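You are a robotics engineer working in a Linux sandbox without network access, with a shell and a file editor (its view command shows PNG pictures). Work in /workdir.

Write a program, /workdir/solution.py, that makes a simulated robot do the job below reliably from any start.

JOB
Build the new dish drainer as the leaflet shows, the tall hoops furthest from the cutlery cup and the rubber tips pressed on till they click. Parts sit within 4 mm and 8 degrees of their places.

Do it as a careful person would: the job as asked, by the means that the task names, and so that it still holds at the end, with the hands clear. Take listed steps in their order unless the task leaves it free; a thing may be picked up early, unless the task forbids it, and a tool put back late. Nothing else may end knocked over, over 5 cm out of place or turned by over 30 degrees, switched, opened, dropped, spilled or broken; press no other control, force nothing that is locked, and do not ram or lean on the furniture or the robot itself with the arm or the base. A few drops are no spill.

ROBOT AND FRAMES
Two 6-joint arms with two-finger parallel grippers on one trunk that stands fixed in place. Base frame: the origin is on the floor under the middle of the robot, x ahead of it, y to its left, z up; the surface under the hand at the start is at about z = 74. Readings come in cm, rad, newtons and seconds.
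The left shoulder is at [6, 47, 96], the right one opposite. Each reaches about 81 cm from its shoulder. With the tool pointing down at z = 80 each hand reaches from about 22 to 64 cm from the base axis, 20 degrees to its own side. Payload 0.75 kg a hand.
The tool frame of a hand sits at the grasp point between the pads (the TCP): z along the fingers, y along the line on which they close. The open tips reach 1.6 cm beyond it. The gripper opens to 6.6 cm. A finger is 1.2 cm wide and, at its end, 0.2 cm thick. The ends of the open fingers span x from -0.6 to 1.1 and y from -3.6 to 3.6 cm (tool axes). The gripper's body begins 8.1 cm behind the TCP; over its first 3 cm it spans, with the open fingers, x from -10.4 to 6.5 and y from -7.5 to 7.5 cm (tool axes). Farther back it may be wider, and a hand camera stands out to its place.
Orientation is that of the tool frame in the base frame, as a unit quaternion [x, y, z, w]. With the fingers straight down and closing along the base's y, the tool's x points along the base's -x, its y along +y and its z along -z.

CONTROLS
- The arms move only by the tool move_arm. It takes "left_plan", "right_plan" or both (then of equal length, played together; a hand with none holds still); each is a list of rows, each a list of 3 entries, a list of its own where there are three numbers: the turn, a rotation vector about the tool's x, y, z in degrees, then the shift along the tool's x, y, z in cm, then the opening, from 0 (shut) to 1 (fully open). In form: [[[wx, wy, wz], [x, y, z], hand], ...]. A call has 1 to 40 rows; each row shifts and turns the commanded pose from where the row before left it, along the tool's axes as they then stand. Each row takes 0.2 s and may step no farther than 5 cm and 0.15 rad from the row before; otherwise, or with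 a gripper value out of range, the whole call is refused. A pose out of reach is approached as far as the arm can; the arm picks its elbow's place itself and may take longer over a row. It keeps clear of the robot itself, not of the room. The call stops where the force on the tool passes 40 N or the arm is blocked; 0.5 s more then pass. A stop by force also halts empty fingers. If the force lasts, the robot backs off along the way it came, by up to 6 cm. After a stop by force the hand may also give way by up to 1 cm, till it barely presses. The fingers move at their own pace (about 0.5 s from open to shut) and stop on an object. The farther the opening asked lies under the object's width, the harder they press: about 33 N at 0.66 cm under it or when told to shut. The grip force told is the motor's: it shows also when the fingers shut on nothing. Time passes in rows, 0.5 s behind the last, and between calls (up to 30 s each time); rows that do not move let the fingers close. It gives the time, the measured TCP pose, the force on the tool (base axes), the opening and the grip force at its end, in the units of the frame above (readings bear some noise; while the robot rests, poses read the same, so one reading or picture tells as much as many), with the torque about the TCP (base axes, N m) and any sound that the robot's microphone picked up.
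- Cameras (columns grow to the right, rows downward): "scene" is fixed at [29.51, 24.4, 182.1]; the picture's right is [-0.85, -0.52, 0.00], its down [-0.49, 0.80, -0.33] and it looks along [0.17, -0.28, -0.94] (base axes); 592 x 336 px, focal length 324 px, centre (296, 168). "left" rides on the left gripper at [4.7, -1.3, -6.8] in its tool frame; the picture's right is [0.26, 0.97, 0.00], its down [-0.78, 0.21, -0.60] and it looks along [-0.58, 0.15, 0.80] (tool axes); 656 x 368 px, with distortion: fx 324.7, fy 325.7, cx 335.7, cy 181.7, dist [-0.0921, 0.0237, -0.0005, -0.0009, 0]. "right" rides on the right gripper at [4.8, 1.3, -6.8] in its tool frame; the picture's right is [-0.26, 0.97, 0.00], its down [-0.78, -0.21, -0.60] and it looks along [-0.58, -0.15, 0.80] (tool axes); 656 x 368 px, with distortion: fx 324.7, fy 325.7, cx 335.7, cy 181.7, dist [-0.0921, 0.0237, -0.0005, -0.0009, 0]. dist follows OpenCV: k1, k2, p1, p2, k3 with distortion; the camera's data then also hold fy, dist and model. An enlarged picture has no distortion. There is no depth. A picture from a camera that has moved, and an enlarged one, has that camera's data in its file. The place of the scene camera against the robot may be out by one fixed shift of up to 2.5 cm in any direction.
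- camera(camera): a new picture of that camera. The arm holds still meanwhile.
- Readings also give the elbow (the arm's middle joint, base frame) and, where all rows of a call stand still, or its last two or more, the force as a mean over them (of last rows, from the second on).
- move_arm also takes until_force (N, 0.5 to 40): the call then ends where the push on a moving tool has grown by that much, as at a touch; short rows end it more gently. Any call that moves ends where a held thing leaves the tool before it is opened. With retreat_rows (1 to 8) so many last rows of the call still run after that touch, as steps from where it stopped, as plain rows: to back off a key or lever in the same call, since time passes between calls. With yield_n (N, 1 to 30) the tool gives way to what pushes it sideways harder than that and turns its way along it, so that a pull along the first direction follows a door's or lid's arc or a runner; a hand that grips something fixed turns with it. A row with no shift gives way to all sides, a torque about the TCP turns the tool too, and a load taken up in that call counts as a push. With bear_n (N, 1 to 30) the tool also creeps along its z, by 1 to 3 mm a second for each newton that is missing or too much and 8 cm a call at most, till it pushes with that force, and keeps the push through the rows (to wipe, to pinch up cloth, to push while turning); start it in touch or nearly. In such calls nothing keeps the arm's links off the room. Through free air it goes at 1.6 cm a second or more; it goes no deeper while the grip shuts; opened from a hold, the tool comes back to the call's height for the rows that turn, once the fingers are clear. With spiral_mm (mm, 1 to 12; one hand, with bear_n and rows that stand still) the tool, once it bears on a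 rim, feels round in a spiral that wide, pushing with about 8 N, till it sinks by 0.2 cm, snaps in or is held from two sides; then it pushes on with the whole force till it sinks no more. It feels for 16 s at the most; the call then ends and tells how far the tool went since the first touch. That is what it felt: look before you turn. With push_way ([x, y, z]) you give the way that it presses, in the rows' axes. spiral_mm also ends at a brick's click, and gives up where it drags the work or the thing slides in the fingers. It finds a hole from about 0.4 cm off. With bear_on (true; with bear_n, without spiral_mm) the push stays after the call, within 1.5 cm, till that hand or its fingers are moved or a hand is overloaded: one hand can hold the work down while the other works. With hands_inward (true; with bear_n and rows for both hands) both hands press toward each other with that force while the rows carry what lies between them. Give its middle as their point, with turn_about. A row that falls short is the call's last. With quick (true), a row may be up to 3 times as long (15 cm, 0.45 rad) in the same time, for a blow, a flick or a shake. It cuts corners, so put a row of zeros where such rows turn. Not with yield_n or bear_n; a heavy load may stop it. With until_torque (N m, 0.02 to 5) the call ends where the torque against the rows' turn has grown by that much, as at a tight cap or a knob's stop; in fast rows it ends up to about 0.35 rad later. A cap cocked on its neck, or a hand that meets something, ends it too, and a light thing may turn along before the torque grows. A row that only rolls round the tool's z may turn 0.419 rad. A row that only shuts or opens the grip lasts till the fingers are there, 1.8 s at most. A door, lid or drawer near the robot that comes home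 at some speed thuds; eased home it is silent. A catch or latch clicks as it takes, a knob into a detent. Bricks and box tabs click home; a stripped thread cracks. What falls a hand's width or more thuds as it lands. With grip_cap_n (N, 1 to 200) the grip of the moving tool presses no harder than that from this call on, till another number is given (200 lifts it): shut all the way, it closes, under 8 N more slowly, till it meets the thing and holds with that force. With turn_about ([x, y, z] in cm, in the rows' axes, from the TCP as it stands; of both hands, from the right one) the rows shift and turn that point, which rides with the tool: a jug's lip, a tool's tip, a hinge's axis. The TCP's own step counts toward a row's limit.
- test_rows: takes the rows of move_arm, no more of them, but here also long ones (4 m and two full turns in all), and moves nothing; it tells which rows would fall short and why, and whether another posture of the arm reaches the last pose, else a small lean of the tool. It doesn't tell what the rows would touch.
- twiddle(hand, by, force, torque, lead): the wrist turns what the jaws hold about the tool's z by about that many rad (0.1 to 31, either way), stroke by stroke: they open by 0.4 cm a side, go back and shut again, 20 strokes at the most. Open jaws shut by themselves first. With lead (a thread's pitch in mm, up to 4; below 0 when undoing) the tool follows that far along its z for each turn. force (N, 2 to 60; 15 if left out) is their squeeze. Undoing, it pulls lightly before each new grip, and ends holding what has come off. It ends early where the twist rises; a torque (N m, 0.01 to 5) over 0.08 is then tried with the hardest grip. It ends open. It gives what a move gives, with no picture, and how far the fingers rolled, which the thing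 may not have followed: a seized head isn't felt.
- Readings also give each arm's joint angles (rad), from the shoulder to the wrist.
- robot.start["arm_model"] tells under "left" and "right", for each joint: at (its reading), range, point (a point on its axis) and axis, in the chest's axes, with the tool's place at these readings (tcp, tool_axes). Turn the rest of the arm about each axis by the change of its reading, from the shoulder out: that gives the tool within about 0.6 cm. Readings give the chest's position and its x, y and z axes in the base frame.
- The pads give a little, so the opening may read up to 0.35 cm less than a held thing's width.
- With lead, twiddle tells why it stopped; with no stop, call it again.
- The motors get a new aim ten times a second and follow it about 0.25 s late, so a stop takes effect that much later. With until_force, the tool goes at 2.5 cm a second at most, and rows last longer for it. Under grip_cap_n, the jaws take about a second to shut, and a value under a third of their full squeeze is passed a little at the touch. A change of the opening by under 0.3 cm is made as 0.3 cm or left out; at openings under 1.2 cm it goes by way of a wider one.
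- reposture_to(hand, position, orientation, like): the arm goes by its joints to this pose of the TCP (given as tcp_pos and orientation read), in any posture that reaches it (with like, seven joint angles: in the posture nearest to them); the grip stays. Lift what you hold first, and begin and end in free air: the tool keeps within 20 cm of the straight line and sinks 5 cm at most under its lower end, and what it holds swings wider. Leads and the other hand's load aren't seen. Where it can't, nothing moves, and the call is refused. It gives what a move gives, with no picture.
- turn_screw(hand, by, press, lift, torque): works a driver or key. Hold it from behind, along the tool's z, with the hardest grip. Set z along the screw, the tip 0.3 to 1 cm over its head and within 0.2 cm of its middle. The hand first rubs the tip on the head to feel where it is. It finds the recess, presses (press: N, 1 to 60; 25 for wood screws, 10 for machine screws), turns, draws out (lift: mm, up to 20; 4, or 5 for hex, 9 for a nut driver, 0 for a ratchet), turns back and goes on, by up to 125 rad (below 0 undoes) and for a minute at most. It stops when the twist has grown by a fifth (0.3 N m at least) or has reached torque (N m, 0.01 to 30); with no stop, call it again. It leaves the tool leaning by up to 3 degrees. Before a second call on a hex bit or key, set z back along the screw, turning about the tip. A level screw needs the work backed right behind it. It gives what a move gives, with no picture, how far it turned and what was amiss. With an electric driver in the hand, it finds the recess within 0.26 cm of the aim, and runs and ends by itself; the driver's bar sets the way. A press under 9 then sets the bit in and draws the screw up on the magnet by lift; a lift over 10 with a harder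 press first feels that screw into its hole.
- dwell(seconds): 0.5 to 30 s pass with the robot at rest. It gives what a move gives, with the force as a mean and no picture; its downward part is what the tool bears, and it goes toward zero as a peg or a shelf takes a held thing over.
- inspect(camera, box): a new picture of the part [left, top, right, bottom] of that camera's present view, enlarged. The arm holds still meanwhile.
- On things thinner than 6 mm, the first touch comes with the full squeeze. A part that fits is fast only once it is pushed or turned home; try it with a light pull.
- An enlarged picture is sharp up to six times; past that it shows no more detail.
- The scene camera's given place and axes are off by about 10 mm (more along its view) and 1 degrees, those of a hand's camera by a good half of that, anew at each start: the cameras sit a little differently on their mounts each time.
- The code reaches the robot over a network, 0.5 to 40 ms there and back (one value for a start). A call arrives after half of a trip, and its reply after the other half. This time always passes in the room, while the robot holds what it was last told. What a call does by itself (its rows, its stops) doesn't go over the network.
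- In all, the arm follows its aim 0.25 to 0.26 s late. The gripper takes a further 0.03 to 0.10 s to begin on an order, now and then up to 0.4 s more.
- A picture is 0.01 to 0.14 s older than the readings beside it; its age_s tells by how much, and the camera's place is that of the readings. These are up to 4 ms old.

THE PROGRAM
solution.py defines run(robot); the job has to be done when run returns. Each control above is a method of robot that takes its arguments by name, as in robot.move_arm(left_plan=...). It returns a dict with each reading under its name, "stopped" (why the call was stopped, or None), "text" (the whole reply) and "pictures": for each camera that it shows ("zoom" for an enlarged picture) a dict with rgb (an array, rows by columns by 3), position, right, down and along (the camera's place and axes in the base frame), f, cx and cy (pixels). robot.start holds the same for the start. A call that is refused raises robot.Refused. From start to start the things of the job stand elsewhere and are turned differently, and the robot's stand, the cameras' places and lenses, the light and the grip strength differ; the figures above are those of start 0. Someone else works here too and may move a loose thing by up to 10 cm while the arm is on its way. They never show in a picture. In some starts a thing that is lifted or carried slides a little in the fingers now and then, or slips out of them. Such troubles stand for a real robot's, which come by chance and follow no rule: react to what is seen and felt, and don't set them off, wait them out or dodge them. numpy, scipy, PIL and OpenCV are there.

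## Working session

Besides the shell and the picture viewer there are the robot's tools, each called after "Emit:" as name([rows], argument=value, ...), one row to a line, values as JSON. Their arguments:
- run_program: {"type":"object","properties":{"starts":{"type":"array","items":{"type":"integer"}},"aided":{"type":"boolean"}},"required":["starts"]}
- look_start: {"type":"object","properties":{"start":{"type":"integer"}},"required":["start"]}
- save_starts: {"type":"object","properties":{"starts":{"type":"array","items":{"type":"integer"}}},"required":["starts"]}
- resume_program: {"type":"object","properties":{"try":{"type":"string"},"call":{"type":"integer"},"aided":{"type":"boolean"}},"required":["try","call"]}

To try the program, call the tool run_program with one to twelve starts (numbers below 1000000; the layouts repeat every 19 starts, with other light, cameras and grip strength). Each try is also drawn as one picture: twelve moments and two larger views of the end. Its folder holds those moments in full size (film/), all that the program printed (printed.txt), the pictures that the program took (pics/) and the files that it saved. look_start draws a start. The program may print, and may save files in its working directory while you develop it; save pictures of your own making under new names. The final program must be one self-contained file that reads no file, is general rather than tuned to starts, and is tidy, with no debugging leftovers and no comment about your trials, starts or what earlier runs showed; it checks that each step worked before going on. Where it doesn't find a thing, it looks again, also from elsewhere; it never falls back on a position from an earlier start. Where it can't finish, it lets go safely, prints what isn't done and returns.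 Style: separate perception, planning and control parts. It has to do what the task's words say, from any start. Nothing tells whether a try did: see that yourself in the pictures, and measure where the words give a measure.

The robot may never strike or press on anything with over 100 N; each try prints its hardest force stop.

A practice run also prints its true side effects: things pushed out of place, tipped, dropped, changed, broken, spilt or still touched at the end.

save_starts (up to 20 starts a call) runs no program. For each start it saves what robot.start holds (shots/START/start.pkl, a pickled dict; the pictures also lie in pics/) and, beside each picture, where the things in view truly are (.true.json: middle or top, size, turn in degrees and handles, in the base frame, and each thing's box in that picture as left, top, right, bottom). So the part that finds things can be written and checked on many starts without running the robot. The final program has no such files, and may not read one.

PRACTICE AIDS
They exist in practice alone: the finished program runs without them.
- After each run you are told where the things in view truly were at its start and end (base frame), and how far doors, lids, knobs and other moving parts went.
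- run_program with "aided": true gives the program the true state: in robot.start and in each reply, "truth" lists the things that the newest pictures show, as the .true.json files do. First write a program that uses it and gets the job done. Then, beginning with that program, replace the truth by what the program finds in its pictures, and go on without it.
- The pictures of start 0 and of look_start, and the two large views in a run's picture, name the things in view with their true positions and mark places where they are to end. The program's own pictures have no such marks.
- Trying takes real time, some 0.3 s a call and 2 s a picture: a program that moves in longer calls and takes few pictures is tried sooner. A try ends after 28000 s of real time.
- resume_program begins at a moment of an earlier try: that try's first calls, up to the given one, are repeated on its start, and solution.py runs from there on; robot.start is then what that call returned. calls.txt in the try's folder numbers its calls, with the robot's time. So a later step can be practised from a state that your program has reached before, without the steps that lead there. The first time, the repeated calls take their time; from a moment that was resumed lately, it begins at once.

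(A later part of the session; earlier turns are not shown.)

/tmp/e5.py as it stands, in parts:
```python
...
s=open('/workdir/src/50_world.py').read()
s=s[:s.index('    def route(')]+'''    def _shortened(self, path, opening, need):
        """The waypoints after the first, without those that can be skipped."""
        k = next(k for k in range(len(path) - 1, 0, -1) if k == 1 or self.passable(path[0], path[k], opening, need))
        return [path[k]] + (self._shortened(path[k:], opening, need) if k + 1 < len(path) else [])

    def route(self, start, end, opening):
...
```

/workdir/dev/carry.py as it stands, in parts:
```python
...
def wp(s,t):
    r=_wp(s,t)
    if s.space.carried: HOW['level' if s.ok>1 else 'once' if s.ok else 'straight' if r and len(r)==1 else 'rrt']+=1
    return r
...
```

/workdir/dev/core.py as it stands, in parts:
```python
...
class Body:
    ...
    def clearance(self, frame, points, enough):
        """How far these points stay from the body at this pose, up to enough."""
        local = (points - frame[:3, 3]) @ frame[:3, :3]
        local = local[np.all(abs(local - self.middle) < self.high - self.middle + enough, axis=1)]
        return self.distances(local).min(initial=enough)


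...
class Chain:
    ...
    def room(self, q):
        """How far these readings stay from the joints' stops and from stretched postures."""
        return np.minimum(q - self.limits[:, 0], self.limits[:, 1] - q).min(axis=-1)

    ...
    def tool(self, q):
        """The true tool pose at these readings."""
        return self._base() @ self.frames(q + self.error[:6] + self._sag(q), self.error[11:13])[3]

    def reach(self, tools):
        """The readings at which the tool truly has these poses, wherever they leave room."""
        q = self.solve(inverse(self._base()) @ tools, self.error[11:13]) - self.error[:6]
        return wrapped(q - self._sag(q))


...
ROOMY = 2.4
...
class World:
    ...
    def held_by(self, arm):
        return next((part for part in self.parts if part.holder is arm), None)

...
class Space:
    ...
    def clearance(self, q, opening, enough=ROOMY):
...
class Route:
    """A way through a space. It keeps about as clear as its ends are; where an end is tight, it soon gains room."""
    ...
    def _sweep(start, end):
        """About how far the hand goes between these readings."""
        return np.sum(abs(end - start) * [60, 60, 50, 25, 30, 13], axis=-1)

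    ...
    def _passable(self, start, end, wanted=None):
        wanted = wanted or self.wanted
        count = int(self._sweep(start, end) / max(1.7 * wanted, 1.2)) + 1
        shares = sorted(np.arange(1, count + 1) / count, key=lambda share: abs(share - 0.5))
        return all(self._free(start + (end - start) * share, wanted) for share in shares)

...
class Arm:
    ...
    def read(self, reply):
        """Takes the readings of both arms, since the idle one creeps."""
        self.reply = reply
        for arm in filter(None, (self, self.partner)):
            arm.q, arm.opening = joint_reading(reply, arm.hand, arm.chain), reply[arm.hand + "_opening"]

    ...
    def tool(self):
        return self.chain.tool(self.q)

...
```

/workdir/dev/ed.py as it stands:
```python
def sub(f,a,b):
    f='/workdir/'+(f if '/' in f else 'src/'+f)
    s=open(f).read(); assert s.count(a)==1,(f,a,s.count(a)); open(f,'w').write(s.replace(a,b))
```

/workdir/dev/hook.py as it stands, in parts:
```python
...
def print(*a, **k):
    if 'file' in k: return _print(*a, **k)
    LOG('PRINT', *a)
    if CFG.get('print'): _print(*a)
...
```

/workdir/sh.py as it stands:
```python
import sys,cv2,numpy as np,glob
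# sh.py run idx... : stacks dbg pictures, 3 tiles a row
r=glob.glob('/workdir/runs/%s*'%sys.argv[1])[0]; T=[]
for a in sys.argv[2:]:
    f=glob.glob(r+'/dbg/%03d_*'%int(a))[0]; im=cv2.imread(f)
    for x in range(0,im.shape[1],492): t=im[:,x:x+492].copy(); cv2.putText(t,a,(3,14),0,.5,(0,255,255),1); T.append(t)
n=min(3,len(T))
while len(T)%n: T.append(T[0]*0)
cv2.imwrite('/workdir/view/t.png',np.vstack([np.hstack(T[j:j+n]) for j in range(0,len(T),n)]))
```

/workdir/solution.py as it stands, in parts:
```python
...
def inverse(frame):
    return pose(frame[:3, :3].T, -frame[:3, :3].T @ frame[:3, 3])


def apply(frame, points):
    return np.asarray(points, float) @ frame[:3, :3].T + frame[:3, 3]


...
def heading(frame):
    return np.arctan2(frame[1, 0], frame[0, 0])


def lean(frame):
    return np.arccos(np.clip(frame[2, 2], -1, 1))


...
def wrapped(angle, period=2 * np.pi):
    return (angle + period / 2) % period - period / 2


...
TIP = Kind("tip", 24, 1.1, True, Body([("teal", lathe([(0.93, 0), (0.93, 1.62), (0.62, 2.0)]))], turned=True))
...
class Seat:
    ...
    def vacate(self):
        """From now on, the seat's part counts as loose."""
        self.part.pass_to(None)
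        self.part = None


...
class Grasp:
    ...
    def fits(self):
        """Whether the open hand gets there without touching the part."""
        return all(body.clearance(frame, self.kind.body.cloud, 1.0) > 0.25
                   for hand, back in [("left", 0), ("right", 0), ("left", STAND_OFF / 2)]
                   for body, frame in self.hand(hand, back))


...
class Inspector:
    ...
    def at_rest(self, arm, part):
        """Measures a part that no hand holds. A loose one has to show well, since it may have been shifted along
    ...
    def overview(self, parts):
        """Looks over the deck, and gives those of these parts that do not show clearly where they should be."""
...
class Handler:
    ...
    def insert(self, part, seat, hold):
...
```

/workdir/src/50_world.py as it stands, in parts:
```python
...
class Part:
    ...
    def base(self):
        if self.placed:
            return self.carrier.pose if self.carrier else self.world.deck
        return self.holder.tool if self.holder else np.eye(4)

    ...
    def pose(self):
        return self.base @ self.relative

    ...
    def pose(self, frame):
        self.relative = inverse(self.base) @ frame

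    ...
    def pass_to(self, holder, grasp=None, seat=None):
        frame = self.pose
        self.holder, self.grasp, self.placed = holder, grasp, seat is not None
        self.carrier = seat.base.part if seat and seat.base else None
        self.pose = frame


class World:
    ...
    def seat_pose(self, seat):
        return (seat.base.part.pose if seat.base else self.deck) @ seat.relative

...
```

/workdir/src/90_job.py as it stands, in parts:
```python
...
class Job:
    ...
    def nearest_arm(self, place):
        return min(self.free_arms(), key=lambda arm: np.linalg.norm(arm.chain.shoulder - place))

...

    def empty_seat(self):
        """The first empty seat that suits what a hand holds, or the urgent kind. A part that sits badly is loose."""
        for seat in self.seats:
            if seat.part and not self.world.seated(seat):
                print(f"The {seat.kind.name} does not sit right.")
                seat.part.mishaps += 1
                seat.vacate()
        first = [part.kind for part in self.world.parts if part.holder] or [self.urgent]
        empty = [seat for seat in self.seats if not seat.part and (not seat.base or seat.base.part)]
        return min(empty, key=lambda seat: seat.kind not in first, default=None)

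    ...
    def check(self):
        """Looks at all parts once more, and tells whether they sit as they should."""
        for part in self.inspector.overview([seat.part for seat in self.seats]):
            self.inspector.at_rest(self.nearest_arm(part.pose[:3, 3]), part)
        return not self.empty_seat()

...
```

```bash
cd /workdir && cat src/74_inspector.py
```

```text
# ======================================================================================
# Control: looking
# ======================================================================================
def resting(part):
    """The subject for a part that no hand holds."""
    frame, turn = part.pose, 0.04 if part.kind.turns == 2 else 1e-3
    hidden = part.kind.depth + 0.1 if part.placed and part.kind is not TIP else holder_height(part.kind)
    capped = part.kind is POST and any(other.carrier is part for other in part.world.parts)
    return Subject(part.body, frame, frame, (0.04, 0.04, turn, 0.15, 0.15, 1e-3 if capped else 0.3),
                   0 if fallen(frame) else frame[2, 3] + hidden)


class Inspector:
    """Moves the hands' cameras to good places and brings the world up to date from what they show."""

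    GOOD, FAIR = 0.65, 0.4

    def __init__(self, world, mover):
        self.world, self.mover, self.sights = world, mover, Sights(world)
        self.losses = collections.Counter()

    def _snap(self, arm, subject=None):
        if subject:
            reach = subject.body.box + np.sign(subject.body.box - subject.body.middle)
            view = arm.camera.zoom(apply(subject.guess, reach), arm.q)
        else:
            view = arm.camera.whole()
        view.blockers = self.world.robot_in_view(arm, view.q)
        return view

    def _free(self, arm):
        self.mover.withdraw(arm)
        arm.set_jaws(FULL_OPENING)

    def _visit(self, arm, ranked):
        """Goes to the best of these postures to which there is a way. Gives what is known after a look from there."""
        return next((known for q, known in ranked[:5] if self.mover.travel(arm, q)), None)

    def _sight_deck(self, calibration, arm, count):
        """Takes pictures till the arm has so many sightings of the deck. Tells whether they all fit together."""
        world = self.world
        for attempt in range(45):
            if calibration.count(arm.hand) >= count or calibration.misfits >= 3:
                break
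            found = bool(calibration.sightings) and attempt % 8 < 7
            middle = calibration.deck[:3, 3] if found else np.array([46, 0, world.table])
            steepest, scatter = (1.0, 6) if found else (0.6, 3 + attempt / 2)
            postures = self.sights.around(arm, middle + [-2, 0, 2], (21, 35), steepest, 10, scatter)
            with contextlib.suppress(Trouble):
                if self._visit(arm, [(q, True) for q in itertools.islice(postures, 5)]):
                    if calibration.add(arm.camera.whole(), middle):
                        world.table, world.deck = calibration.table, calibration.deck
        with contextlib.suppress(Trouble):
            self.mover.park(arm)
        return calibration.misfits < 3 and calibration.count(arm.hand) >= count / 2

    def calibrate(self):
        """Finds the deck, and fits both arms and their cameras to pictures of it. Begins anew if it gets moved."""
        world, earliest = self.world, []
        for _ in range(4):
            calibration = Calibration({hand: arm.camera for hand, arm in world.arms.items()})
            done = all(self._sight_deck(calibration, world.arms[hand], count)
                       for hand, count in [("left", 10), ("right", 16), ("left", 16)])
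            earliest = earliest if len(earliest) > 2 else calibration.sightings[:3]
            if done:
                world.leaflet = calibration.deck_as_seen(earliest)
                return
        raise Trouble("the deck was not found")

    def seek(self, arms, low, high, count=6):
        """A search over this box, made of new pictures from these arms, or None if they cannot look there."""
        points = np.array(list(itertools.product(*np.linspace(0.9 * low + 0.1 * high, 0.1 * low + 0.9 * high, 5).T)))
        known, views = np.zeros((len(points), 3, 3)), []
        for arm in arms:
            self._free(arm)
            for _ in range(count // len(arms)):
                after = self._visit(arm, self.sights.for_region(arm, points, known))
                if after is not None:
                    known = after
                    views.append(self._snap(arm))
        return Search(views, low, high, self.world.table) if len(views) > 1 else None

    def _fit(self, views, subject):
        """The fit round the subject's guess, sought more widely if it is poor. A tilted one has to be much better."""
        fit = Fit(views, subject)
        if fit.quality <= self.GOOD:
            wide = Fit(views, subject._replace(spread=np.multiply(subject.spread, 3.5)))
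            fit = max(fit, Fit(views, subject._replace(guess=wide.pose)), key=lambda fit: fit.quality)
        turns = [subject.pivot @ pose(rot_y(tilt)) @ inverse(subject.pivot) for tilt in subject.tilts]
        tilted = [Fit(views, subject._replace(guess=turn @ subject.guess)) for turn in turns]
        return max([fit, *tilted], key=lambda other: other.quality + 0.1 * (other is fit))

    def measure(self, arm, subject, without, steepest=1.3, fewest=2, others=(), holder=None):
        """The fit of a subject to new pictures from this arm and to the other views, or None if it does not show.
        If the subject rides on a holder, the fit is as if that had stayed where it is now."""
        still = holder and holder.tool
        self._free(arm)
        things, views, fit = self.world.things(without), [], None
        known = np.diag(1 / np.square(subject.spread))
        while len(views) < fewest + 2:
            known = self._visit(arm, self.sights.for_subject(arm, subject, things, known, steepest, not views))
            if known is None:
                break
            views.append(covered(self._snap(arm, subject), things))
            if holder:
                views[-1].pose = still @ inverse(holder.tool) @ views[-1].pose
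            if len(views) >= fewest:
                fit = self._fit([*others, *views], subject)
                if fit.quality < self.GOOD and len(views) > fewest:
                    latest = self._fit([*others, *views[-fewest:]], subject)
                    fit = latest if latest.quality > fit.quality + 0.2 else fit
                if fit.quality > self.GOOD and fit.doubt < 0.07:
                    break
        return fit if fit and fit.quality > self.FAIR else None

    def held(self, part, most_doubt):
        """Measures a held part with the other hand's camera. Tells whether it showed clearly enough.
        A tip is small enough to show in the holder's camera, too, and to turn far with little change of its outline."""
        arm, tool, own = part.holder, part.holder.tool, []
        subject = Subject(part.body, part.pose, backed(tool, -0.5), (0.05, 0.08, 0.04, 0.3, 0.15, 0.3), 0)
        if part.kind is TIP:
            own = [covered(self._snap(arm, subject), self.world.things([part]))]
            subject = subject._replace(tilts=np.outer([-1, 1], np.arange(0.2, 1.3, 0.2)).ravel())
        fit = self.measure(arm.partner, subject, [part], others=own, holder=arm)
        if clear := bool(fit) and fit.doubt < most_doubt:
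            part.relative = inverse(tool) @ fit.pose
        return clear

    def in_hand(self, part):
        """Measures how a part sits in the fingers. Where it shows badly, it is held out for that and brought back."""
        arm, there = part.holder, part.holder.tool
        if not self.held(part, 0.12):
            self.mover.park(arm.partner)
            self.mover.withdraw(arm)
            self._visit(arm, [(q, True) for q in self.sights.held_out(arm)])
            if not self.held(part, np.inf):
                raise Lost(part)
            self.mover.bring(arm, there)

    def at_rest(self, arm, part):
        """Measures a part that no hand holds. A loose one has to show well, since it may have been shifted along
        some of its edges; that is asked less strictly once searches have brought nothing better."""
        least = 0 if part.placed or part.kind is POST else 0.62 - 0.06 * self.losses[part.kind]
        fit = self.measure(arm, resting(part), [part])
        if not fit or fit.quality < least:
            self.losses[part.kind] += bool(fit)
            raise Lost(part)
        part.pose = fit.pose
        return fit

    def which_way_round(self, arm, part):
        """Looks closely at a post or a tip that may have tumbled, since from afar its two ends are much alike.
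        In doubt, a tip is taken to stand upright."""
        fits, middle = [self.at_rest(arm, part)], 0.48 * part.body.high[2] * Z
        for turn in [part.pose[:3, :3] @ rot_x(np.pi)] + [np.eye(3)] * part.kind.stands:
            part.pose = pose(turn, apply(fits[0].pose, middle)) @ pose(None, -middle)
            fits.append(self._fit(fits[0].views, resting(part)))
        part.pose = max(fits, key=lambda fit: fit.quality - 0.15 * fallen(fit.pose)).pose

    def near_hand(self, part):
        """Searches all round the fingers for a part that has swung in them. Tells whether it is there."""
        arm, reach = part.holder, part.body.size + 1
        search = self.seek([arm.partner], arm.tool[:3, 3] - reach, arm.tool[:3, 3] + reach, 4)
        for frame in search.find(part.kind, 1, self.world.things([part]), upright=False) if search else []:
            if part.body.clearance(frame, apply(arm.tool, np.outer([-1, 0, 1], Z)), 9) < 1:
                part.pose = frame
                return True
        return False

    def glance(self, arm, part):
        """Tells whether a part shows, from where the hand stands, as it should, and then corrects its pose a little."""
        subject = resting(part)._replace(pivot=backed(arm.tool, -STAND_OFF), spread=(0.02, 0.02, 0.03, 0.15, 0.2, 0.06))
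        fit = Fit([covered(self._snap(arm), self.world.things([part]))], subject)
        if fit.quality > self.GOOD:
            part.pose = fit.pose
        return fit.quality > self.GOOD

    def overview(self, parts):
        """Looks over the deck, and gives those of these parts that do not show clearly where they should be."""
        world, unclear = self.world, []
        corners = apply(world.deck, block((-17, -12, 1), (17, 12, 13)))
        views = []
        for arm in world.arms.values():
            search = self.seek([arm], corners.min(axis=0), corners.max(axis=0), 3)
            views += search.views if search else []
            self.mover.park(arm)
        for part in parts:
            fit = Fit([covered(view, world.things([part])) for view in views], resting(part)) if views else None
            if fit and fit.quality > self.GOOD and fit.doubt < 0.12:
                part.pose = fit.pose
            else:
                unclear.append(part)
        return unclear

    def _sockets(self, arm, fewest):
        """The deck's pose by the holes of its sockets, or None if they are not near their places."""
        deck = self.world.deck
        subject = Subject(HOLES, deck, deck, (1e-4, 1e-4, 0.008, 0.15, 0.15, 0.03), 0)
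        fit = self.measure(arm, subject, [DECK], 0.8, fewest)
        return stay_pose([*fit.pose[:2, 3], heading(fit.pose)], self.world.table) if fit and fit.quality > 0.5 else None

    def _deck_anew(self, arm):
        """Searches for the deck by its holes and by the wires that stand in them."""
        world = self.world
        wires = [apply(inverse(world.deck) @ part.pose, part.body.core["black"]) for part in world.parts
                 if part.placed and part.kind in WIRES]
        corners = apply(world.deck, block((-22, -17, 0), (22, 17, 13)))
        surveyed, world.surveyed = world.surveyed, False
        try:
            search = self.seek([arm], corners.min(axis=0), corners.max(axis=0), 4)
        finally:
            world.surveyed = surveyed
        loose = [(part.body, part.pose) for part in world.parts if not part.placed]
        return search.stand(np.vstack([SOCKETS[:, :3], *wires]), world.deck, loose) if search else world.deck

    def deck(self, arm):
        """Checks where the deck stands, and finds it anew if it has been moved. Tells how far it has gone."""
        world, before = self.world, self.world.deck
        for attempt in range(5):
            found = self._sockets(arm, 3 if attempt else 1)
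            if found is None:
                world.deck = self._deck_anew(arm)
                continue
            moved = np.linalg.norm(apply(found, HOLES.box) - apply(before, HOLES.box), axis=1).max()
            if moved < 0.15 or attempt:
                world.deck = before if moved < 0.15 else found
                return moved
        raise Trouble("the deck was not found again")
```

```bash
cd /workdir && sed -n 533,566p runs/066_start229/log.txt | grep -v "SEATED \(tall\|low\|handle\|post\)" | cut -c1-200; grep "at_rest sponge" runs/066_start229/log.txt | awk '{print $7,$8,$9,$10,$11}' | tr '\n' ';'; echo; grep -n "SEATED cup\|_tip_in cup\|PRINT\|at_rest cup" runs/066_start216/log.txt | cut -c1-160; echo; grep -h "SEATED sponge" runs/06[146]_start*/log.txt runs/056_start*/log.txt | awk '{print $(NF-2)}' | sort -n | uniq -c | tr '\n' ';'; echo;  grep -h "SEATED cup" runs/06[146]_start*/log.txt runs/056_start*/log.txt | awk '{print $(NF-2)}' | sort -n | uniq -c | tr '\n' ';'
```

```text
1240 2581  > check 
1248 2609   = park left ->  
1256 2631   = park right ->  
1264 2648    = measure right ->  fit q1.08 n100 v4 d0.137 step [ 0.1 -0.5  1.2] [-0.01 -0.02  0.03] 108_measure
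1264 2648   = at_rest divider[49.07 -11.44 75.70 h-92 l0.2] ->  
1264 2648   SEATED tip [ 0.01  0.02 -0.03] lean 0.7 
1264 2648   SEATED tip [ 0.08 -0.02 -0.01] lean 2.1 
1264 2648   SEATED tip [-0.03 -0.02 -0.03] lean 0.8 
1264 2648   SEATED sponge dish [-0.16 -0.08 -0.18] lean 2.9 turn 0.4
1264 2648   PRINT The sponge dish does not sit right.
1264 2648   SEATED cup [-0.02 -0.04  0.04] lean 0.6 turn -0.8
1264 2648   SEATED divider [-0.13 -0.03 -0.15] lean 0.7 turn 0.7
1264 2648  ==== seat 16 sponge dish real 1496
1264 2648  = choose seat sponge dish -> sponge dish[60.29 -11.92 75.21 h178 l2.9] noplan 
1264 2648  PRINT Looking again, as no way was found to bring the sponge dish to its place.
1264 2648  > recover sponge dish[60.29 -11.92 75.21 h178 l2.9] False
1268 2654    = measure right ->  fit q0.87 n117 v2 d0.066 step [ 0.6 -2.1 -0.3] [-0.18 -0.03 -0.02] 109_measure
1268 2654   = at_rest sponge dish[60.47 -11.90 75.20 h178 l1.3] ->  
1268 2654  = choose seat sponge dish -> sponge dish[60.47 -11.90 75.20 h178 l1.3] noplan 
1268 2654  PRINT Looking again, as no way was found to bring the sponge dish to its place.
1268 2654  > recover sponge dish[60.47 -11.90 75.20 h178 l1.3] False
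-11.93 75.42 h178 l0.6] ->;-11.90 75.20 h178 l1.3] ->;-11.93 75.25 h180 l2.2] ->;-11.92 75.36 h178 l0.5] ->;-11.90 75.36 h178 l0.6] ->;-11.99 75.31 h178 l3.5] ->;-11.98 75.25 h178 l3.3] ->;-11.93 75.34 h178 l0.2] ->;-11.91 75.37 h178 l0.3] ->;-11.97 75.26 h178 l1.6] ->;-11.87 75.35 h178 l1.6] ->;-11.93 75.22 h178 l5.3] ->;-11.91 75.39 h178 l0.3] ->;-11.94 75.28 h178 l1.7] ->;-11.97 75.34 h178 l1.6] ->;-11.95 75.37 h178 l0.8] ->;-11.91 75.34 h178 l0.5] ->;-11.97 75.32 h178 l2.0] ->;-11.75 75.06 h178 l0.8] ->;-11.88 75.21 h178 l1.2] ->;-11.92 75.28 h178 l0.3] ->;
502:1172 2259   = _tip_in cup[44.10 -5.95 75.90 h175 l0.2] -> True 
504:1183 2284   = at_rest cup[44.78 -6.12 76.11 h175 l6.1] ->  
505:1183 2284  SEATED cup [0.03 0.04 0.71] lean 6.1 turn -0.2
506:1183 2284  PRINT The cup does not sit right.
529:1228 2354   = _tip_in cup[44.24 -6.19 75.43 h175 l0.3] -> True 
531:1237 2368   = at_rest cup[44.29 -6.09 75.44 h175 l0.5] ->  
532:1237 2368  SEATED cup [-0.04  0.02  0.07] lean 0.5 turn -0.1
544:1258 2417   = at_rest cup[44.31 -6.06 75.46 h175 l0.2] ->  
545:1258 2417   SEATED cup [-0.03  0.04  0.09] lean 0.2 turn 0.2
579:1326 2578   SEATED cup [ 0.07 -0.09 -0.01] lean 0.3 turn -0.1
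581:1326 2578  PRINT The drainer is built.

      2 0.0;      4 0.1;      3 0.2;      6 0.3;      5 0.4;      3 0.5;      7 0.6;      5 0.7;      3 0.8;      2 0.9;      4 1.0;      2 1.1;      1 1.2;      2 1.3;      1 1.4;      1 1.5;      1 1.6;      1 1.7;      1 1.8;      1 2.1;      1 2.2;      1 2.9;
      3 0.0;     16 0.1;     17 0.2;     14 0.3;     14 0.4;      4 0.5;     11 0.6;      2 0.7;      2 0.8;      2 1.0;      3 1.2;      1 1.3;      1 1.4;      1 6.1;
```

```bash
cd /workdir && python3 sh.py 066_start229 111 112 113 114 2>&1 | tail -2
```

```text
(no output)
```

View /workdir/view/t.png

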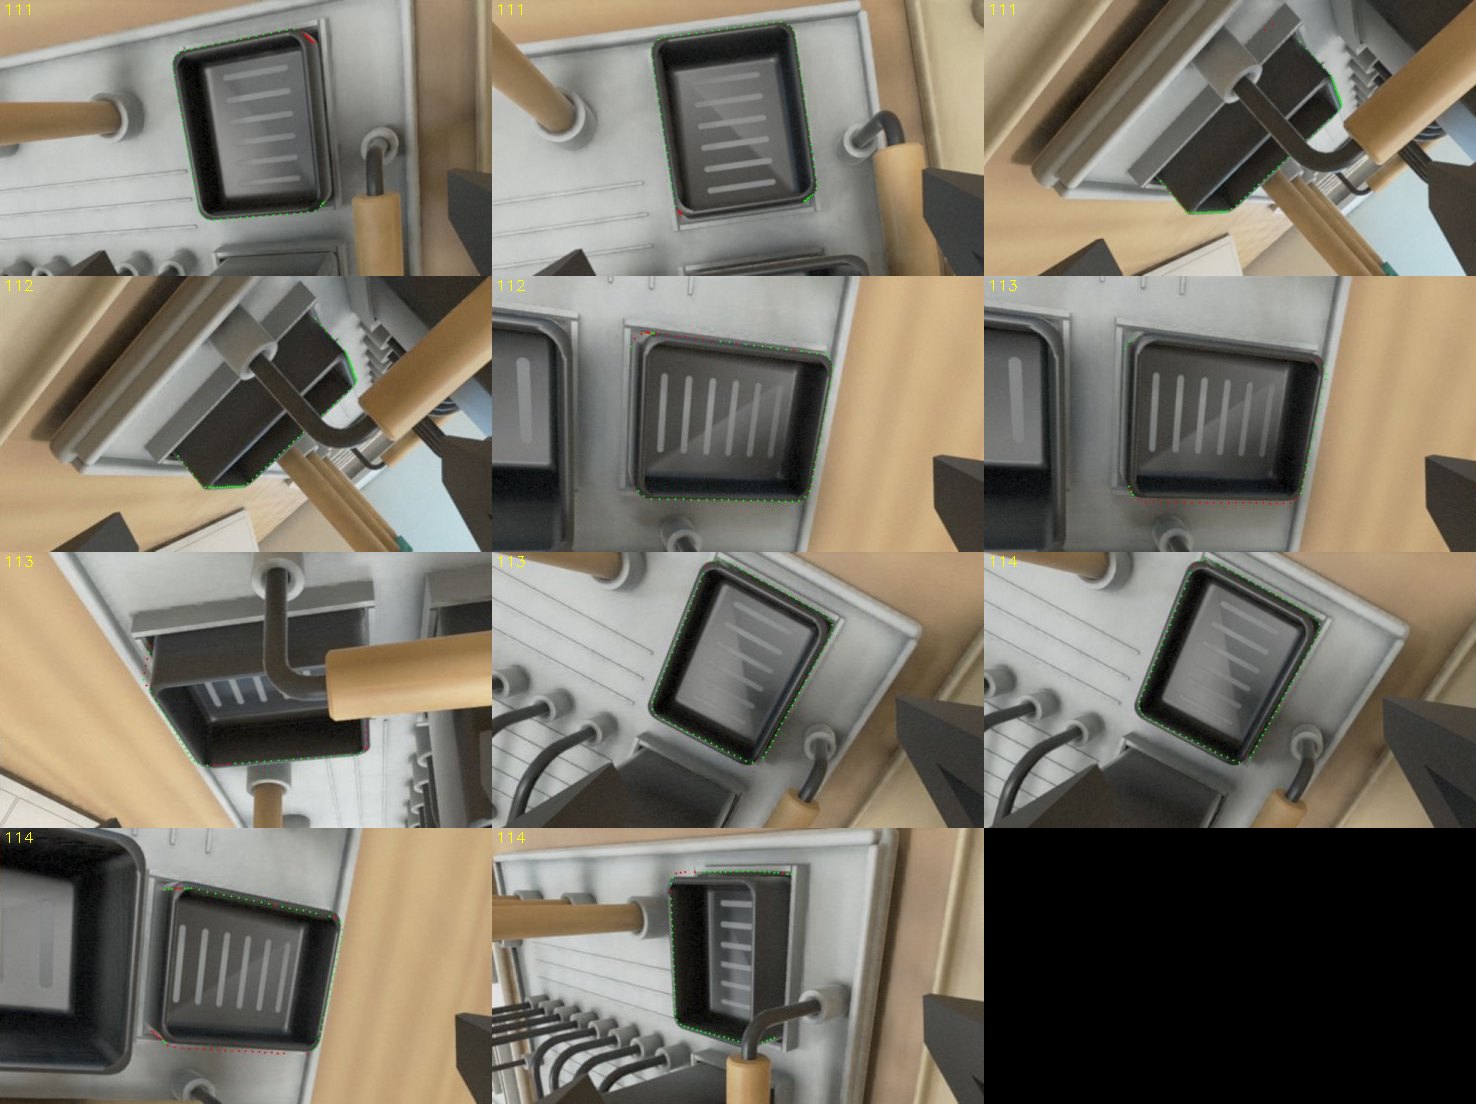

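```bash
cd /workdir && python3 - <<'EOF'
import sys,re,glob,numpy as np
for kind,r in (('sponge dish',4.0),('cup',5.8)):
    v=[]
    for f in glob.glob('runs/0[3-6]*_start*/log.txt'):
        for l in open(f):
            m=re.search(r'SEATED %s \[(.*?)\] lean ([\d.]+)'%kind,l)
            if m:
                x=list(map(float,m.group(1).split())); v.append((round(x[2]+np.radians(float(m.group(2)))*r,2),x[2],float(m.group(2)),f.split('/')[1]))
    v=sorted(set(v)); print(kind,len(v),'median',v[len(v)//2][0]); print([a for a in v if a[0]>0.24][:45])
EOF
grep -n "feet" src/15_body.py src/20_kit.py | head; grep -n "seated" dev/hook.py src/*.py
```

```text
sponge dish 388 median 0.03
[(np.float64(0.25), 0.17, 1.1, '035_start53'), (np.float64(0.26), 0.21, 0.7, '033_start53'), (np.float64(0.27), 0.17, 1.4, '033_start49'), (np.float64(0.62), 0.31, 4.5, '035_start50'), (np.float64(0.67), 0.29, 5.4, '034_start30'), (np.float64(0.69), 0.36, 4.7, '034_start50'), (np.float64(0.69), 0.63, 0.9, '034_start32'), (np.float64(0.71), 0.37, 4.9, '031_start26'), (np.float64(0.72), 0.3, 6.0, '035_start50'), (np.float64(0.74), 0.49, 3.6, '035_start53'), (np.float64(0.75), 0.62, 1.9, '033_start53'), (np.float64(0.76), 0.15, 8.8, '032_start29'), (np.float64(0.76), 0.38, 5.5, '031_start28'), (np.float64(0.77), 0.39, 5.5, '034_start50'), (np.float64(0.77), 0.68, 1.3, '034_start50'), (np.float64(0.78), 0.48, 4.3, '031_start26'), (np.float64(0.8), 0.32, 6.9, '032_start34'), (np.float64(0.8), 0.53, 3.8, '032_start30'), (np.float64(0.81), 0.44, 5.3, '034_start49'), (np.float64(0.81), 0.47, 4.9, '034_start50'), (np.float64(0.81), 0.73, 1.1, '034_start32'), (np.float64(0.81), 0.74, 1.0, '034_start30'), (np.float64(0.85), 0.46, 5.6, '034_start32'), (np.float64(0.85), 0.57, 4.0, '034_start53'), (np.float64(0.86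), 0.36, 7.2, '032_start31'), (np.float64(0.86), 0.4, 6.6, '034_start49'), (np.float64(0.86), 0.43, 6.2, '031_start21'), (np.float64(0.86), 0.52, 4.8, '032_start32'), (np.float64(0.86), 0.8, 0.9, '033_start50'), (np.float64(0.87), 0.44, 6.1, '032_start31'), (np.float64(0.87), 0.7, 2.4, '033_start49'), (np.float64(0.88), 0.39, 7.0, '032_start30'), (np.float64(0.88), 0.69, 2.7, '033_start49'), (np.float64(0.89), 0.52, 5.3, '035_start30'), (np.float64(0.9), 0.47, 6.1, '035_start53'), (np.float64(0.9), 0.54, 5.2, '034_start32'), (np.float64(0.93), 0.47, 6.6, '035_start53'), (np.float64(0.94), 0.79, 2.2, '033_start50'), (np.float64(0.95), 0.34, 8.8, '034_start49'), (np.float64(0.95), 0.48, 6.7, '033_start53'), (np.float64(0.96), 0.53, 6.2, '033_start53'), (np.float64(0.96), 0.6, 5.1, '033_start53'), (np.float64(0.98), 0.38, 8.6, '034_start30'), (np.float64(0.98), 0.56, 6.0, '031_start26'), (np.float64(1.01), 0.47, 7.8, '035_start53')]
cup 312 median 0.1
[(np.float64(0.26), 0.14, 1.2, '061_start181'), (np.float64(0.26), 0.15, 1.1, '032_start29'), (np.float64(0.26), 0.19, 0.7, '064_start185'), (np.float64(0.26), 0.22, 0.4, '051_start166'), (np.float64(0.27), 0.21, 0.6, '044_start140'), (np.float64(0.29), 0.24, 0.5, '034_start53'), (np.float64(0.31), 0.09, 2.2, '044_start143'), (np.float64(1.21), 0.63, 5.7, '031_start25'), (np.float64(1.24), 0.63, 6.0, '049_start150'), (np.float64(1.29), 0.59, 6.9, '031_start21'), (np.float64(1.32), 0.69, 6.2, '031_start26'), (np.float64(1.33), 0.71, 6.1, '066_start216'), (np.float64(1.9), 0.64, 12.4, '032_start30')]
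src/15_body.py:38:        self.feet, self.size = self.marks[::2], np.linalg.norm(self.high - self.low)
dev/hook.py:120:_se = World.seated
dev/hook.py:128:World.seated = _se2
src/50_world.py:64:    def seated(self, seat):
src/76_handler.py:230:            if not self.world.seated(seat.base):
src/90_job.py:172:            if seat.part and not self.world.seated(seat):
```

```bash
cd /workdir && sed -n 30,40p src/15_body.py && sed -n 120,128p dev/hook.py && python3 - <<'EOF'
import sys
sys.path.insert(0,'dev')
from ed import sub
sub('src/50_world.py','''    def seated(self, seat):
        """Whether the seat's part sits as it should."""
        part = seat.part
        if part.kind is TIP or seat.base and not seat.base.part:
            return True
        error = inverse(self.seat_pose(seat)) @ part.pose
        turn = abs(wrapped(heading(error), np.pi)) if part.kind.turns == 2 else 0
        steepest = 0.05 if part.body.hollow else min(0.39 / part.body.middle[2], 0.115)
        return np.hypot(*error[:2, 3]) < 0.55 and -0.6 < error[2, 3] < 0.34 and turn < 0.1 and lean(error) < steepest
''','''    def fits(self, part, seat):
        """Whether a part stands in this seat as it should. A tub that has caught on its frame has a corner up."""
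        error = inverse(self.seat_pose(seat)) @ part.pose
        turn = abs(wrapped(heading(error), np.pi)) if part.kind.turns == 2 else 0
        caught = part.body.hollow and apply(error, part.body.feet)[:, 2].max() > 0.45
        upright = lean(error) < min(0.39 / part.body.middle[2], 0.115)
        return np.hypot(*error[:2, 3]) < 0.55 and -0.6 < error[2, 3] < 0.34 and turn < 0.1 and upright and not caught

    def seated(self, seat):
        """Whether the seat's part sits as it should. For a tip, its click has told."""
        return seat.kind is TIP or seat.base and not seat.base.part or self.fits(seat.part, seat)
''')
sub('src/90_job.py','''    def empty_seat(self):
        """The first empty seat that suits what a hand holds, or the urgent kind. A part that sits badly is loose."""
        for seat in self.seats:
            if seat.part and not self.world.seated(seat):
                print(f"The {seat.kind.name} does not sit right.")
                seat.part.mishaps += 1
                seat.vacate()
        first =''','''    def review(self, seat):
        """A part that sits badly counts as loose, and a loose one that is seen to sit well counts as placed."""
        world = self.world
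        if seat.part and not world.seated(seat):
            print(f"The {seat.kind.name} does not sit right.")
            seat.part.mishaps += 1
            seat.vacate()
        for part in world.parts if seat.kind is not TIP and (not seat.base or seat.base.part) else ():
            if part.kind is seat.kind and not (seat.part or part.placed or part.holder) and world.fits(part, seat):
                seat.part = part
                part.pass_to(None, seat=seat)

    def empty_seat(self):
        """The first empty seat that suits what a hand holds, or the urgent kind."""
        for seat in self.seats:
            self.review(seat)
        first =''')
sub('src/90_job.py','''        for part in self.inspector.overview([seat.part for seat in self.seats]):
            self.inspector.at_rest(self.nearest_arm(part.pose[:3, 3]), part)
''','''        unclear = self.inspector.overview([seat.part for seat in self.seats])
        for seat in self.seats:
            if seat.part in unclear or not self.world.seated(seat):
                self.inspector.at_rest(self.nearest_arm(seat.part.pose[:3, 3]), seat.part)
''')
EOF
python3 build.py; awk 'length>120' solution.py; python3 lg.py 066 -q 2>&1 | tail -30 | cut -c1-220
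```

```text
        self.materials = [material for material, _ in pieces]
        self.pieces = [corners for _, corners in pieces]
        self.corners = np.vstack(self.pieces)
        ends = np.cumsum([len(corners) for corners in self.pieces])
        self.spans = [slice(end - len(corners), end) for end, corners in zip(ends, self.pieces)]
        self.low, self.high = self.corners.min(axis=0), self.corners.max(axis=0)
        self.middle, self.box = (self.low + self.high) / 2, block(self.low, self.high)
        self.marks = self.box * Z if turned else self.box
        self.feet, self.size = self.marks[::2], np.linalg.norm(self.high - self.low)
        self.spacing, self.hollow = spacing, hollow

_se = World.seated
def _se2(s, seat):
    if seat.base and not seat.base.part: return _se(s, seat)
    p = seat.part; g = s.seat_pose(seat); r = inverse(g) @ p.pose
    if getattr(p, '_shown', None) is p.relative: return _se(s, seat)
    p._shown = p.relative
    LOG('SEATED', p.kind.name, (apply(r, p.body.middle) - p.body.middle).round(2), 'lean %.1f' % np.degrees(lean(r)), 'turn %.1f' % np.degrees(wrapped(heading(r), np.pi)) if p.kind.turns == 2 else '')
    return _se(s, seat)
World.seated = _se2
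    reco
    @1308 PRINT Looking again, as no way was found to bring the sponge dish to its place.
    reco
    @1313 PRINT Looking again, as no way was found to bring the sponge dish to its place.
    reco
    @1319 PRINT Looking again, as no way was found to bring the sponge dish to its place.
    reco
    @1323 PRINT Looking again, as no way was found to bring the sponge dish to its place.
    reco
    @1329 PRINT Looking again, as no way was found to bring the sponge dish to its place.
    reco
    @1335 PRINT Looking again, as no way was found to bring the sponge dish to its place.
    reco
    @1339 PRINT Looking again, as no way was found to bring the sponge dish to its place.
    reco
    @1342 PRINT Looking again, as no way was found to bring the sponge dish to its place.
    reco
    @1350 PRINT Looking again, as no way was found to bring the sponge dish to its place.
    reco
    @1356 PRINT Looking again, as no way was found to bring the sponge dish to its place.
    reco
    @1362 PRINT Looking again, as no way was found to bring the sponge dish to its place.
    reco
    @1368 PRINT Looking again, as no way was found to bring the sponge dish to its place.
    reco
    @1373 PRINT Looking again, as no way was found to bring the sponge dish to its place.
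    reco
    @1378 PRINT Gave up: the sponge dish would not go in. Not put in: sponge dish (1)
   
1382 2986  END real 1682 cpu 232 mb 381
```

```bash
cd /workdir && cat dev/carry.py; cat src/72_mover.py
```

```text
"""offline: how high and how far out are parts carried? carry.py RUN_startN.."""
import sys,glob,collections; sys.path.insert(0,'/workdir/dev')
from vw import *
REC=[]
def follow(s,path,pace=1.0,pause=0,learn=0.0,force=None):
    part=W.held_by(s); last=s.q
    for q in path:
        s.aim=last; n=len(s._rows(q,pace))
        for k in range(n):
            if part and pace>=.5:
                P=apply(s.chain.tool(last+(q-last)*(k+1)/n)@part.relative,part.body.corners); REC.append((P[:,2].min()-W.table,P[:,0].mean()))
        last=q
    s.q=np.array(path[-1]); s.in_step=True
Arm.follow=follow
Arm.set_jaws=lambda s,o: setattr(s,'opening',o)
Arm.synchronise=lambda s: None
Inspector.in_hand=lambda s,p: None
Inspector.glance=lambda s,a,p: True
def grip(s,arm,part,grasp): arm.q=arm.chain.reach(part.pose@grasp.frame); arm.opening=grasp.width
Handler._grip=grip
HOW=collections.Counter(); _lw=Route._level_way; _wp=Route.waypoints
def lw(s,h):
    r=_lw(s,h); s.ok=getattr(s,'ok',0)+bool(r); return r
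def wp(s,t):
    r=_wp(s,t)
    if s.space.carried: HOW['level' if s.ok>1 else 'once' if s.ok else 'straight' if r and len(r)==1 else 'rrt']+=1
    return r
Route._level_way=lw; Route.waypoints=wp
tot=collections.defaultdict(list); t0=__import__('time').time()
for run in sys.argv[1:]:
    for f in sorted(glob.glob('/workdir/runs/%s/state/*.pkl'%run)):
        k=int(f.split('/')[-1][:2]); job=unp(f); W=job.world; seat=job.seats[k]
        if any(p.holder for p in W.parts): continue
        try:
            for _ in range(3):
                part,plan=job.choose(seat); REC.clear(); held=part.holder
                if not plan.way or plan.way=='rest' and held: break
                if not held: job.handler.pick(part,plan.first); continue
                if plan.way=='pass': job.handler.hand_over(part,plan.second); tot['to pass'].append(np.array(REC)); continue
                job.handler._bring_over(part,plan.second.frame,part.kind.depth+2)
                if REC: tot[seat.kind.name+('' if _==1 else ' after pass')].append(np.array(REC))
                break
        except Trouble as e: print(f[-22:],e)
for name,rs in tot.items():
    A=np.vstack(rs); print('%-22s n%3d rows %4.1f  mean h %.1f  max h: mean %.1f top %.1f   share>15 %.2f  max x %.1f'%(name,len(rs),len(A)/len(rs),A[:,0].mean(),np.mean([r[:,0].max() for r in rs]),A[:,0].max(),np.mean(A[:,0]>15),np.mean([r[:,1].max() for r in rs])))
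print('%.0fs'%(__import__('time').time()-t0))
print(dict(HOW))
# ======================================================================================
# Control: moving through free air
# ======================================================================================
class Mover:
    """Takes the arms from place to place, clear of the things and of each other."""

    def __init__(self, world):
        self.world = world

    def withdraw(self, arm):
        """Takes an arm out from among the things: an empty hand first back along its fingers, then up and inward."""
        space = Space(self.world, arm)
        inward = unit(Z + unit(arm.chain.shoulder - arm.tool[:3, 3]))
        back = [] if self.world.held_by(arm) else [(0.9, -arm.tool[:3, 2], STAND_OFF)]
        for wanted, direction, most in [*back, (0.8 * ROOMY, Z, 17), (0.9, inward, 10)]:
            if space.clearance(arm.q, arm.opening) < wanted:
                with contextlib.suppress(OutOfReach):
                    arm.glide(space.way_out(arm.tool, direction, arm.opening, most=most), 7)

    def disentangle(self, arm):
        """Draws a held part away from things that it lies against or under, whichever way gains the most room."""
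        space, ways = Space(self.world, arm), list(itertools.product(np.radians(range(0, 360, 30)), (1.65, 2.4)))
        for _ in range(3):
            if space.clearance(arm.q, arm.opening) < 0.5:
                ends = [space.way_out(arm.tool, bearing(*way), arm.opening, most=12) for way in ways]
                arm.glide(max(ends, key=lambda tool: space.clearance(arm.chain.reach(tool), arm.opening)), 4)
                self.withdraw(arm)

    def travel(self, arm, q):
        """Goes to these readings. Tells whether there was a way."""
        if not arm.in_step:
            arm.synchronise()
        path = Route(Space(self.world, arm), arm.q, q, arm.opening).waypoints(arm.trail)
        if path is not None and abs(q - arm.q).max() > 0.002:
            arm.trail.extend([arm.q, *path[:-1]])
            arm.trim *= 0.3
            arm.follow(path, 0.7 if self.world.held_by(arm) else 1.0, pause=1, learn=0.5)
            arm.in_step &= bool(abs(arm.q - q).max() < 0.03)
        return path is not None

    def park(self, arm):
        """Takes an arm up and to its own side."""
        self.withdraw(arm)
        for x, y, z in [(30, 40, 34), (24, 46, 38), (38, 34, 38)]:
            if self.travel(arm, arm.chain.reach(pose(axes(-Z, Y), [x, -y * SIDE[arm.hand], self.world.table + z]))):
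                return
        raise Trouble(f"the {arm.hand} arm finds no way aside")

    def make_room(self, arm, tools):
        """Takes the other arm aside if it is idle and would be near this one at any of these poses."""
        other, things = arm.partner, [*self.world.parts, DECK]
        near, alone = Space(self.world, arm, things), Space(self.world, arm, things, [])
        postures = [] if self.world.held_by(other) else arm.chain.reach(np.array(tools))
        if any(near.clearance(q, arm.opening) < alone.clearance(q, arm.opening) for q in postures):
            self.park(other)

    def bring(self, arm, tool, onward=()):
        """Goes to this pose; the other arm makes room for that, and for going on to the onward poses."""
        other, q = arm.partner, arm.chain.reach(tool)
        self.withdraw(arm)
        self.make_room(arm, [tool, *onward])
        for aside in [other] * (not self.world.held_by(other)) + [arm]:
            if self.travel(arm, q):
                return
            self.park(aside)
        if not self.travel(arm, q):
            raise Trouble(f"the {arm.hand} arm finds no free way")
```

```bash
cd /workdir && cat > dev/carry2.py <<'EOF'
"""why do level ways fail?"""
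src=open('/workdir/dev/carry.py').read()
src=src.replace("Route._level_way=lw; Route.waypoints=wp",'''
def diag(s):
    out=[]
    chain,(body,relative)=s.space.arm.chain,s.space.carried
    plain=np.linspace(*s.ends,2+int(s._sweep(*s.ends)/35))
    for height in np.arange(7,30,3):
        tools=np.array([chain.tool(q) for q in plain]); tools[:,:3,3]=np.linspace(*tools[[0,-1],:3,3],len(tools))
        tools[:,2,3]+=[max(s.space.floor+height-apply(t@relative,body.corners)[:,2].min(),0) for t in tools]
        ac=chain.reach(tools)
        if chain.room(ac).min()<min(0,*chain.room(s.ends))-0.01: out.append('room%d'%chain.room(ac).argmin())
        elif abs(ac-plain).max()>1: out.append('far')
        elif not all(s._passable(a,b,.8*ROOMY) for a,b in zip(ac,ac[1:])): out.append('%.1f'%min(s.space.clearance(q,s.opening) for a,b in zip(ac,ac[1:]) for q in np.linspace(a,b,8)))
        elif not (s._passable(s.ends[0],ac[0]) and s._passable(ac[-1],s.ends[1])): out.append('ends')
        else: out.append('OK')
    return len(plain),out
def wp2(s,t):
    r=wp(s,t)
    if s.space.carried and s.ok<2 and r:
        ch,(body,rel)=s.space.arm.chain,s.space.carried; P=[s.ends[0],*r]
        H=[apply(ch.tool(q)@rel,body.corners)[:,2].min()-74 for a,b in zip(P,P[1:]) for q in np.linspace(a,b,10)]
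        if max(H)>21: print(W.held_by(s.space.arm).kind.name,s.space.arm.hand,'n',len(r),'h %.0f %.0f max %.0f'%(H[0],H[-1],max(H)),'m',s.margins.round(1),'dq',(s.ends[1]-s.ends[0]).round(1),*diag(s),flush=True)
    return r
Route._level_way=lw; Route.waypoints=wp2''')
exec(src)
EOF
(timeout 300 python3 dev/carry2.py 066_start{229,216,189} > /tmp/a.txt 2>&1 & timeout 300 python3 dev/carry2.py 066_start{218,215,190} > /tmp/b.txt 2>&1; wait; cut -c1-200 /tmp/a.txt /tmp/b.txt | tr -d "'")
```

```text
handle right n 3 h 17 11 max 39 m [1.9 2. ] dq [-0.   0.   0.1 -0.9  0.1 -4.4] 4 [1.5, 1.5, 1.6, 1.2, 0.4, -0.2, -0.2, room2]
low hoop right n 4 h 15 14 max 29 m [2. 2.] dq [ 0.1  0.1 -0.1 -0.4 -0.1 -4.9] 4 [1.7, 1.7, 1.7, 2.0, room2, room2, room0, room0]
low hoop left n 3 h 3 10 max 22 m [2. 2.] dq [ 0.8  0.2 -0.6 -0.5 -0.4 -2.2] 6 [-0.2, -0.2, room5, room5, room4, room2, room0, room0]
low hoop left n 3 h 3 10 max 25 m [2. 2.] dq [ 0.9  0.5 -1.3 -1.   0.7 -4.7] 9 [-0.2, -0.2, room8, room8, room7, room7, room6, room5]
post left n 2 h 14 6 max 28 m [2. 2.] dq [-0.1  0.4 -0.4 -0.5 -0.1  1.1] 4 [1.6, 1.7, room3, room3, room3, room2, room1, room1]
tip right n 2 h 3 17 max 36 m [2. 2.] dq [-0.2  0.1 -0.7  0.5 -0.9 -2.3] 5 [1.6, 1.6, 1.7, 1.6, 1.3, 0.8, room4, room2]
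handle right n 2 h 17 6 max 26 m [1.9 2. ] dq [ 0.2  0.   0.3 -1.  -0.  -4.1] 4 [1.3, 1.4, 1.4, -0.2, -1.2, -1.5, -0.7, room1]
tall hoop left n 3 h 3 14 max 29 m [2.  1.8] dq [ 0.6  0.6 -1.4  0.2  0.9  0.5] 7 [0.8, 1.7, OK, 0.5, -2.1, room6, room6, room6]
post right n 3 h 3 6 max 24 m [2. 2.] dq [ 0.3  0.1 -0.4  0.6 -1.  -2.1] 5 [-0.2, 0.5, room4, room3, room1, room0, room0, room0]
handle                 n  3 rows 26.0  mean h 9.2  max h: mean 9.4 top 10.4   share>15 0.00  max x 49.6
to pass                n  8 rows 21.4  mean h 13.2  max h: mean 16.1 top 16.7   share>15 0.27  max x 59.1
handle after pass      n  3 rows 53.7  mean h 20.3  max h: mean 27.4 top 38.7   share>15 0.70  max x 52.0
tall hoop              n 12 rows 29.8  mean h 13.9  max h: mean 16.0 top 28.6   share>15 0.12  max x 52.1
low hoop after pass    n  1 rows 63.0  mean h 24.3  max h: mean 28.7 top 28.7   share>15 0.98  max x 53.0
low hoop               n 11 rows 35.5  mean h 14.2  max h: mean 16.7 top 24.7   share>15 0.20  max x 51.8
post after pass        n  4 rows 19.8  mean h 16.7  max h: mean 19.0 top 28.0   share>15 0.58  max x 62.7
post                   n  5 rows 24.0  mean h 11.9  max h: mean 13.8 top 24.4   share>15 0.17  max x 57.2
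tip                    n  5 rows 28.4  mean h 15.7  max h: mean 20.4 top 35.7   share>15 0.44  max x 55.0
cup                    n  3 rows 10.0  mean h 10.9  max h: mean 11.9 top 11.9   share>15 0.00  max x 47.5
divider                n  3 rows 30.0  mean h 12.7  max h: mean 13.1 top 13.5   share>15 0.00  max x 53.0
sponge dish            n  2 rows 14.5  mean h 11.2  max h: mean 12.0 top 12.0   share>15 0.00  max x 54.5
64s
{level: 47, rrt: 11, once: 2}
tall hoop right n 3 h 13 8 max 27 m [1.8 2. ] dq [ 0.2 -0.1  0.3 -1.1 -0.4 -3.8] 5 [-1.3, -0.9, -0.6, -2.2, -3.1, room2, room2, room2]
tall hoop right n 2 h 13 6 max 24 m [2. 2.] dq [ 0.2 -0.1  0.4 -1.2 -0.4 -4. ] 5 [-0.1, -0.2, 0.2, -1.2, -2.4, room2, room2, room2]
low hoop right n 3 h 15 10 max 28 m [2. 2.] dq [-0.  -0.2  0.5 -0.5 -0.3 -4.7] 5 [-0.2, -0.0, 1.7, OK, 0.1, -0.2, -0.3, -0.2]
low hoop left n 3 h 3 15 max 29 m [2. 2.] dq [ 0.1 -0.2 -0.2  1.2 -0.2 -2.5] 4 [2.0, 2.0, 1.8, 1.9, 1.8, OK, OK, OK]
low hoop right n 3 h 15 10 max 22 m [2. 2.] dq [-0.1 -0.3  0.6 -0.5 -0.3 -4.8] 6 [0.5, 0.9, 1.8, OK, 0.2, -0.2, -0.2, 0.0]
post right n 2 h 3 6 max 30 m [2. 2.] dq [ 0.5  0.3 -0.7  0.1  0.4 -0.1] 4 [-0.6, -0.6, 1.0, room3, room3, room3, room3, room2]
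tall hoop left n 2 h 3 14 max 26 m [2. 2.] dq [ 0.6  0.4 -1.2 -0.1  0.8  0.4] 6 [0.1, 0.2, OK, room5, room5, room4, room4, room3]
low hoop left n 3 h 3 10 max 25 m [2. 2.] dq [ 0.8  0.5 -1.2 -0.4  0.6  1. ] 7 [-0.2, -0.2, room6, room6, room6, room6, room5, room5]
low hoop left n 3 h 3 16 max 27 m [2. 2.] dq [ 0.2 -0.2 -0.3  1.6 -0.1 -2.7] 5 [-0.1, -0.0, 1.4, 1.6, 1.9, OK, OK, OK]
tall hoop left n 3 h 3 10 max 23 m [2.  1.3] dq [ 0.8  0.8 -1.6 -0.   1.1  0.4] 8 [-0.1, -0.1, room7, room7, room7, room7, room6, room6]
low hoop right n 2 h 15 14 max 25 m [2. 2.] dq [ 0.2 -0.3  0.4 -0.6 -0.2 -4.4] 5 [-0.7, -0.7, -1.7, -2.8, -1.7, -0.6, -0.2, room0]
low hoop right n 2 h 15 10 max 24 m [2. 2.] dq [ 0.2 -0.3  0.5 -0.9 -0.3 -4.1] 5 [1.5, 1.7, OK, 0.7, -0.4, -0.7, -0.3, room0]
low hoop right n 2 h 15 10 max 23 m [2. 2.] dq [ 0.  -0.4  0.8 -0.6 -0.4 -4.6] 6 [0.5, 0.7, 1.7, 1.1, 0.0, -0.2, -0.2, room0]
handle                 n  3 rows 18.0  mean h 8.5  max h: mean 8.9 top 9.0   share>15 0.00  max x 51.0
to pass                n 15 rows 24.3  mean h 14.0  max h: mean 17.2 top 28.5   share>15 0.27  max x 55.1
handle after pass      n  3 rows 49.7  mean h 10.3  max h: mean 16.7 top 16.9   share>15 0.10  max x 52.9
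tall hoop              n 10 rows 26.2  mean h 13.3  max h: mean 16.4 top 26.1   share>15 0.24  max x 53.6
tall hoop after pass   n  2 rows 50.5  mean h 17.1  max h: mean 25.2 top 26.8   share>15 0.66  max x 52.3
low hoop after pass    n  9 rows 52.1  mean h 16.2  max h: mean 20.4 top 27.6   share>15 0.54  max x 49.9
post                   n  8 rows 21.4  mean h 13.4  max h: mean 15.7 top 30.0   share>15 0.42  max x 61.3
tip                    n  7 rows 30.3  mean h 14.9  max h: mean 16.7 top 18.0   share>15 0.69  max x 59.3
sponge dish            n  3 rows 32.0  mean h 12.7  max h: mean 13.0 top 13.5   share>15 0.00  max x 59.4
cup                    n  3 rows 19.0  mean h 11.4  max h: mean 11.9 top 11.9   share>15 0.00  max x 48.5
divider                n  3 rows 13.3  mean h 11.6  max h: mean 12.8 top 13.5   share>15 0.00  max x 54.1
low hoop               n  3 rows 28.0  mean h 14.9  max h: mean 18.5 top 25.5   share>15 0.19  max x 51.8
post after pass        n  1 rows 10.0  mean h 15.0  max h: mean 20.7 top 20.7   share>15 0.60  max x 62.1
67s
{level: 50, rrt: 12, once: 8}
```

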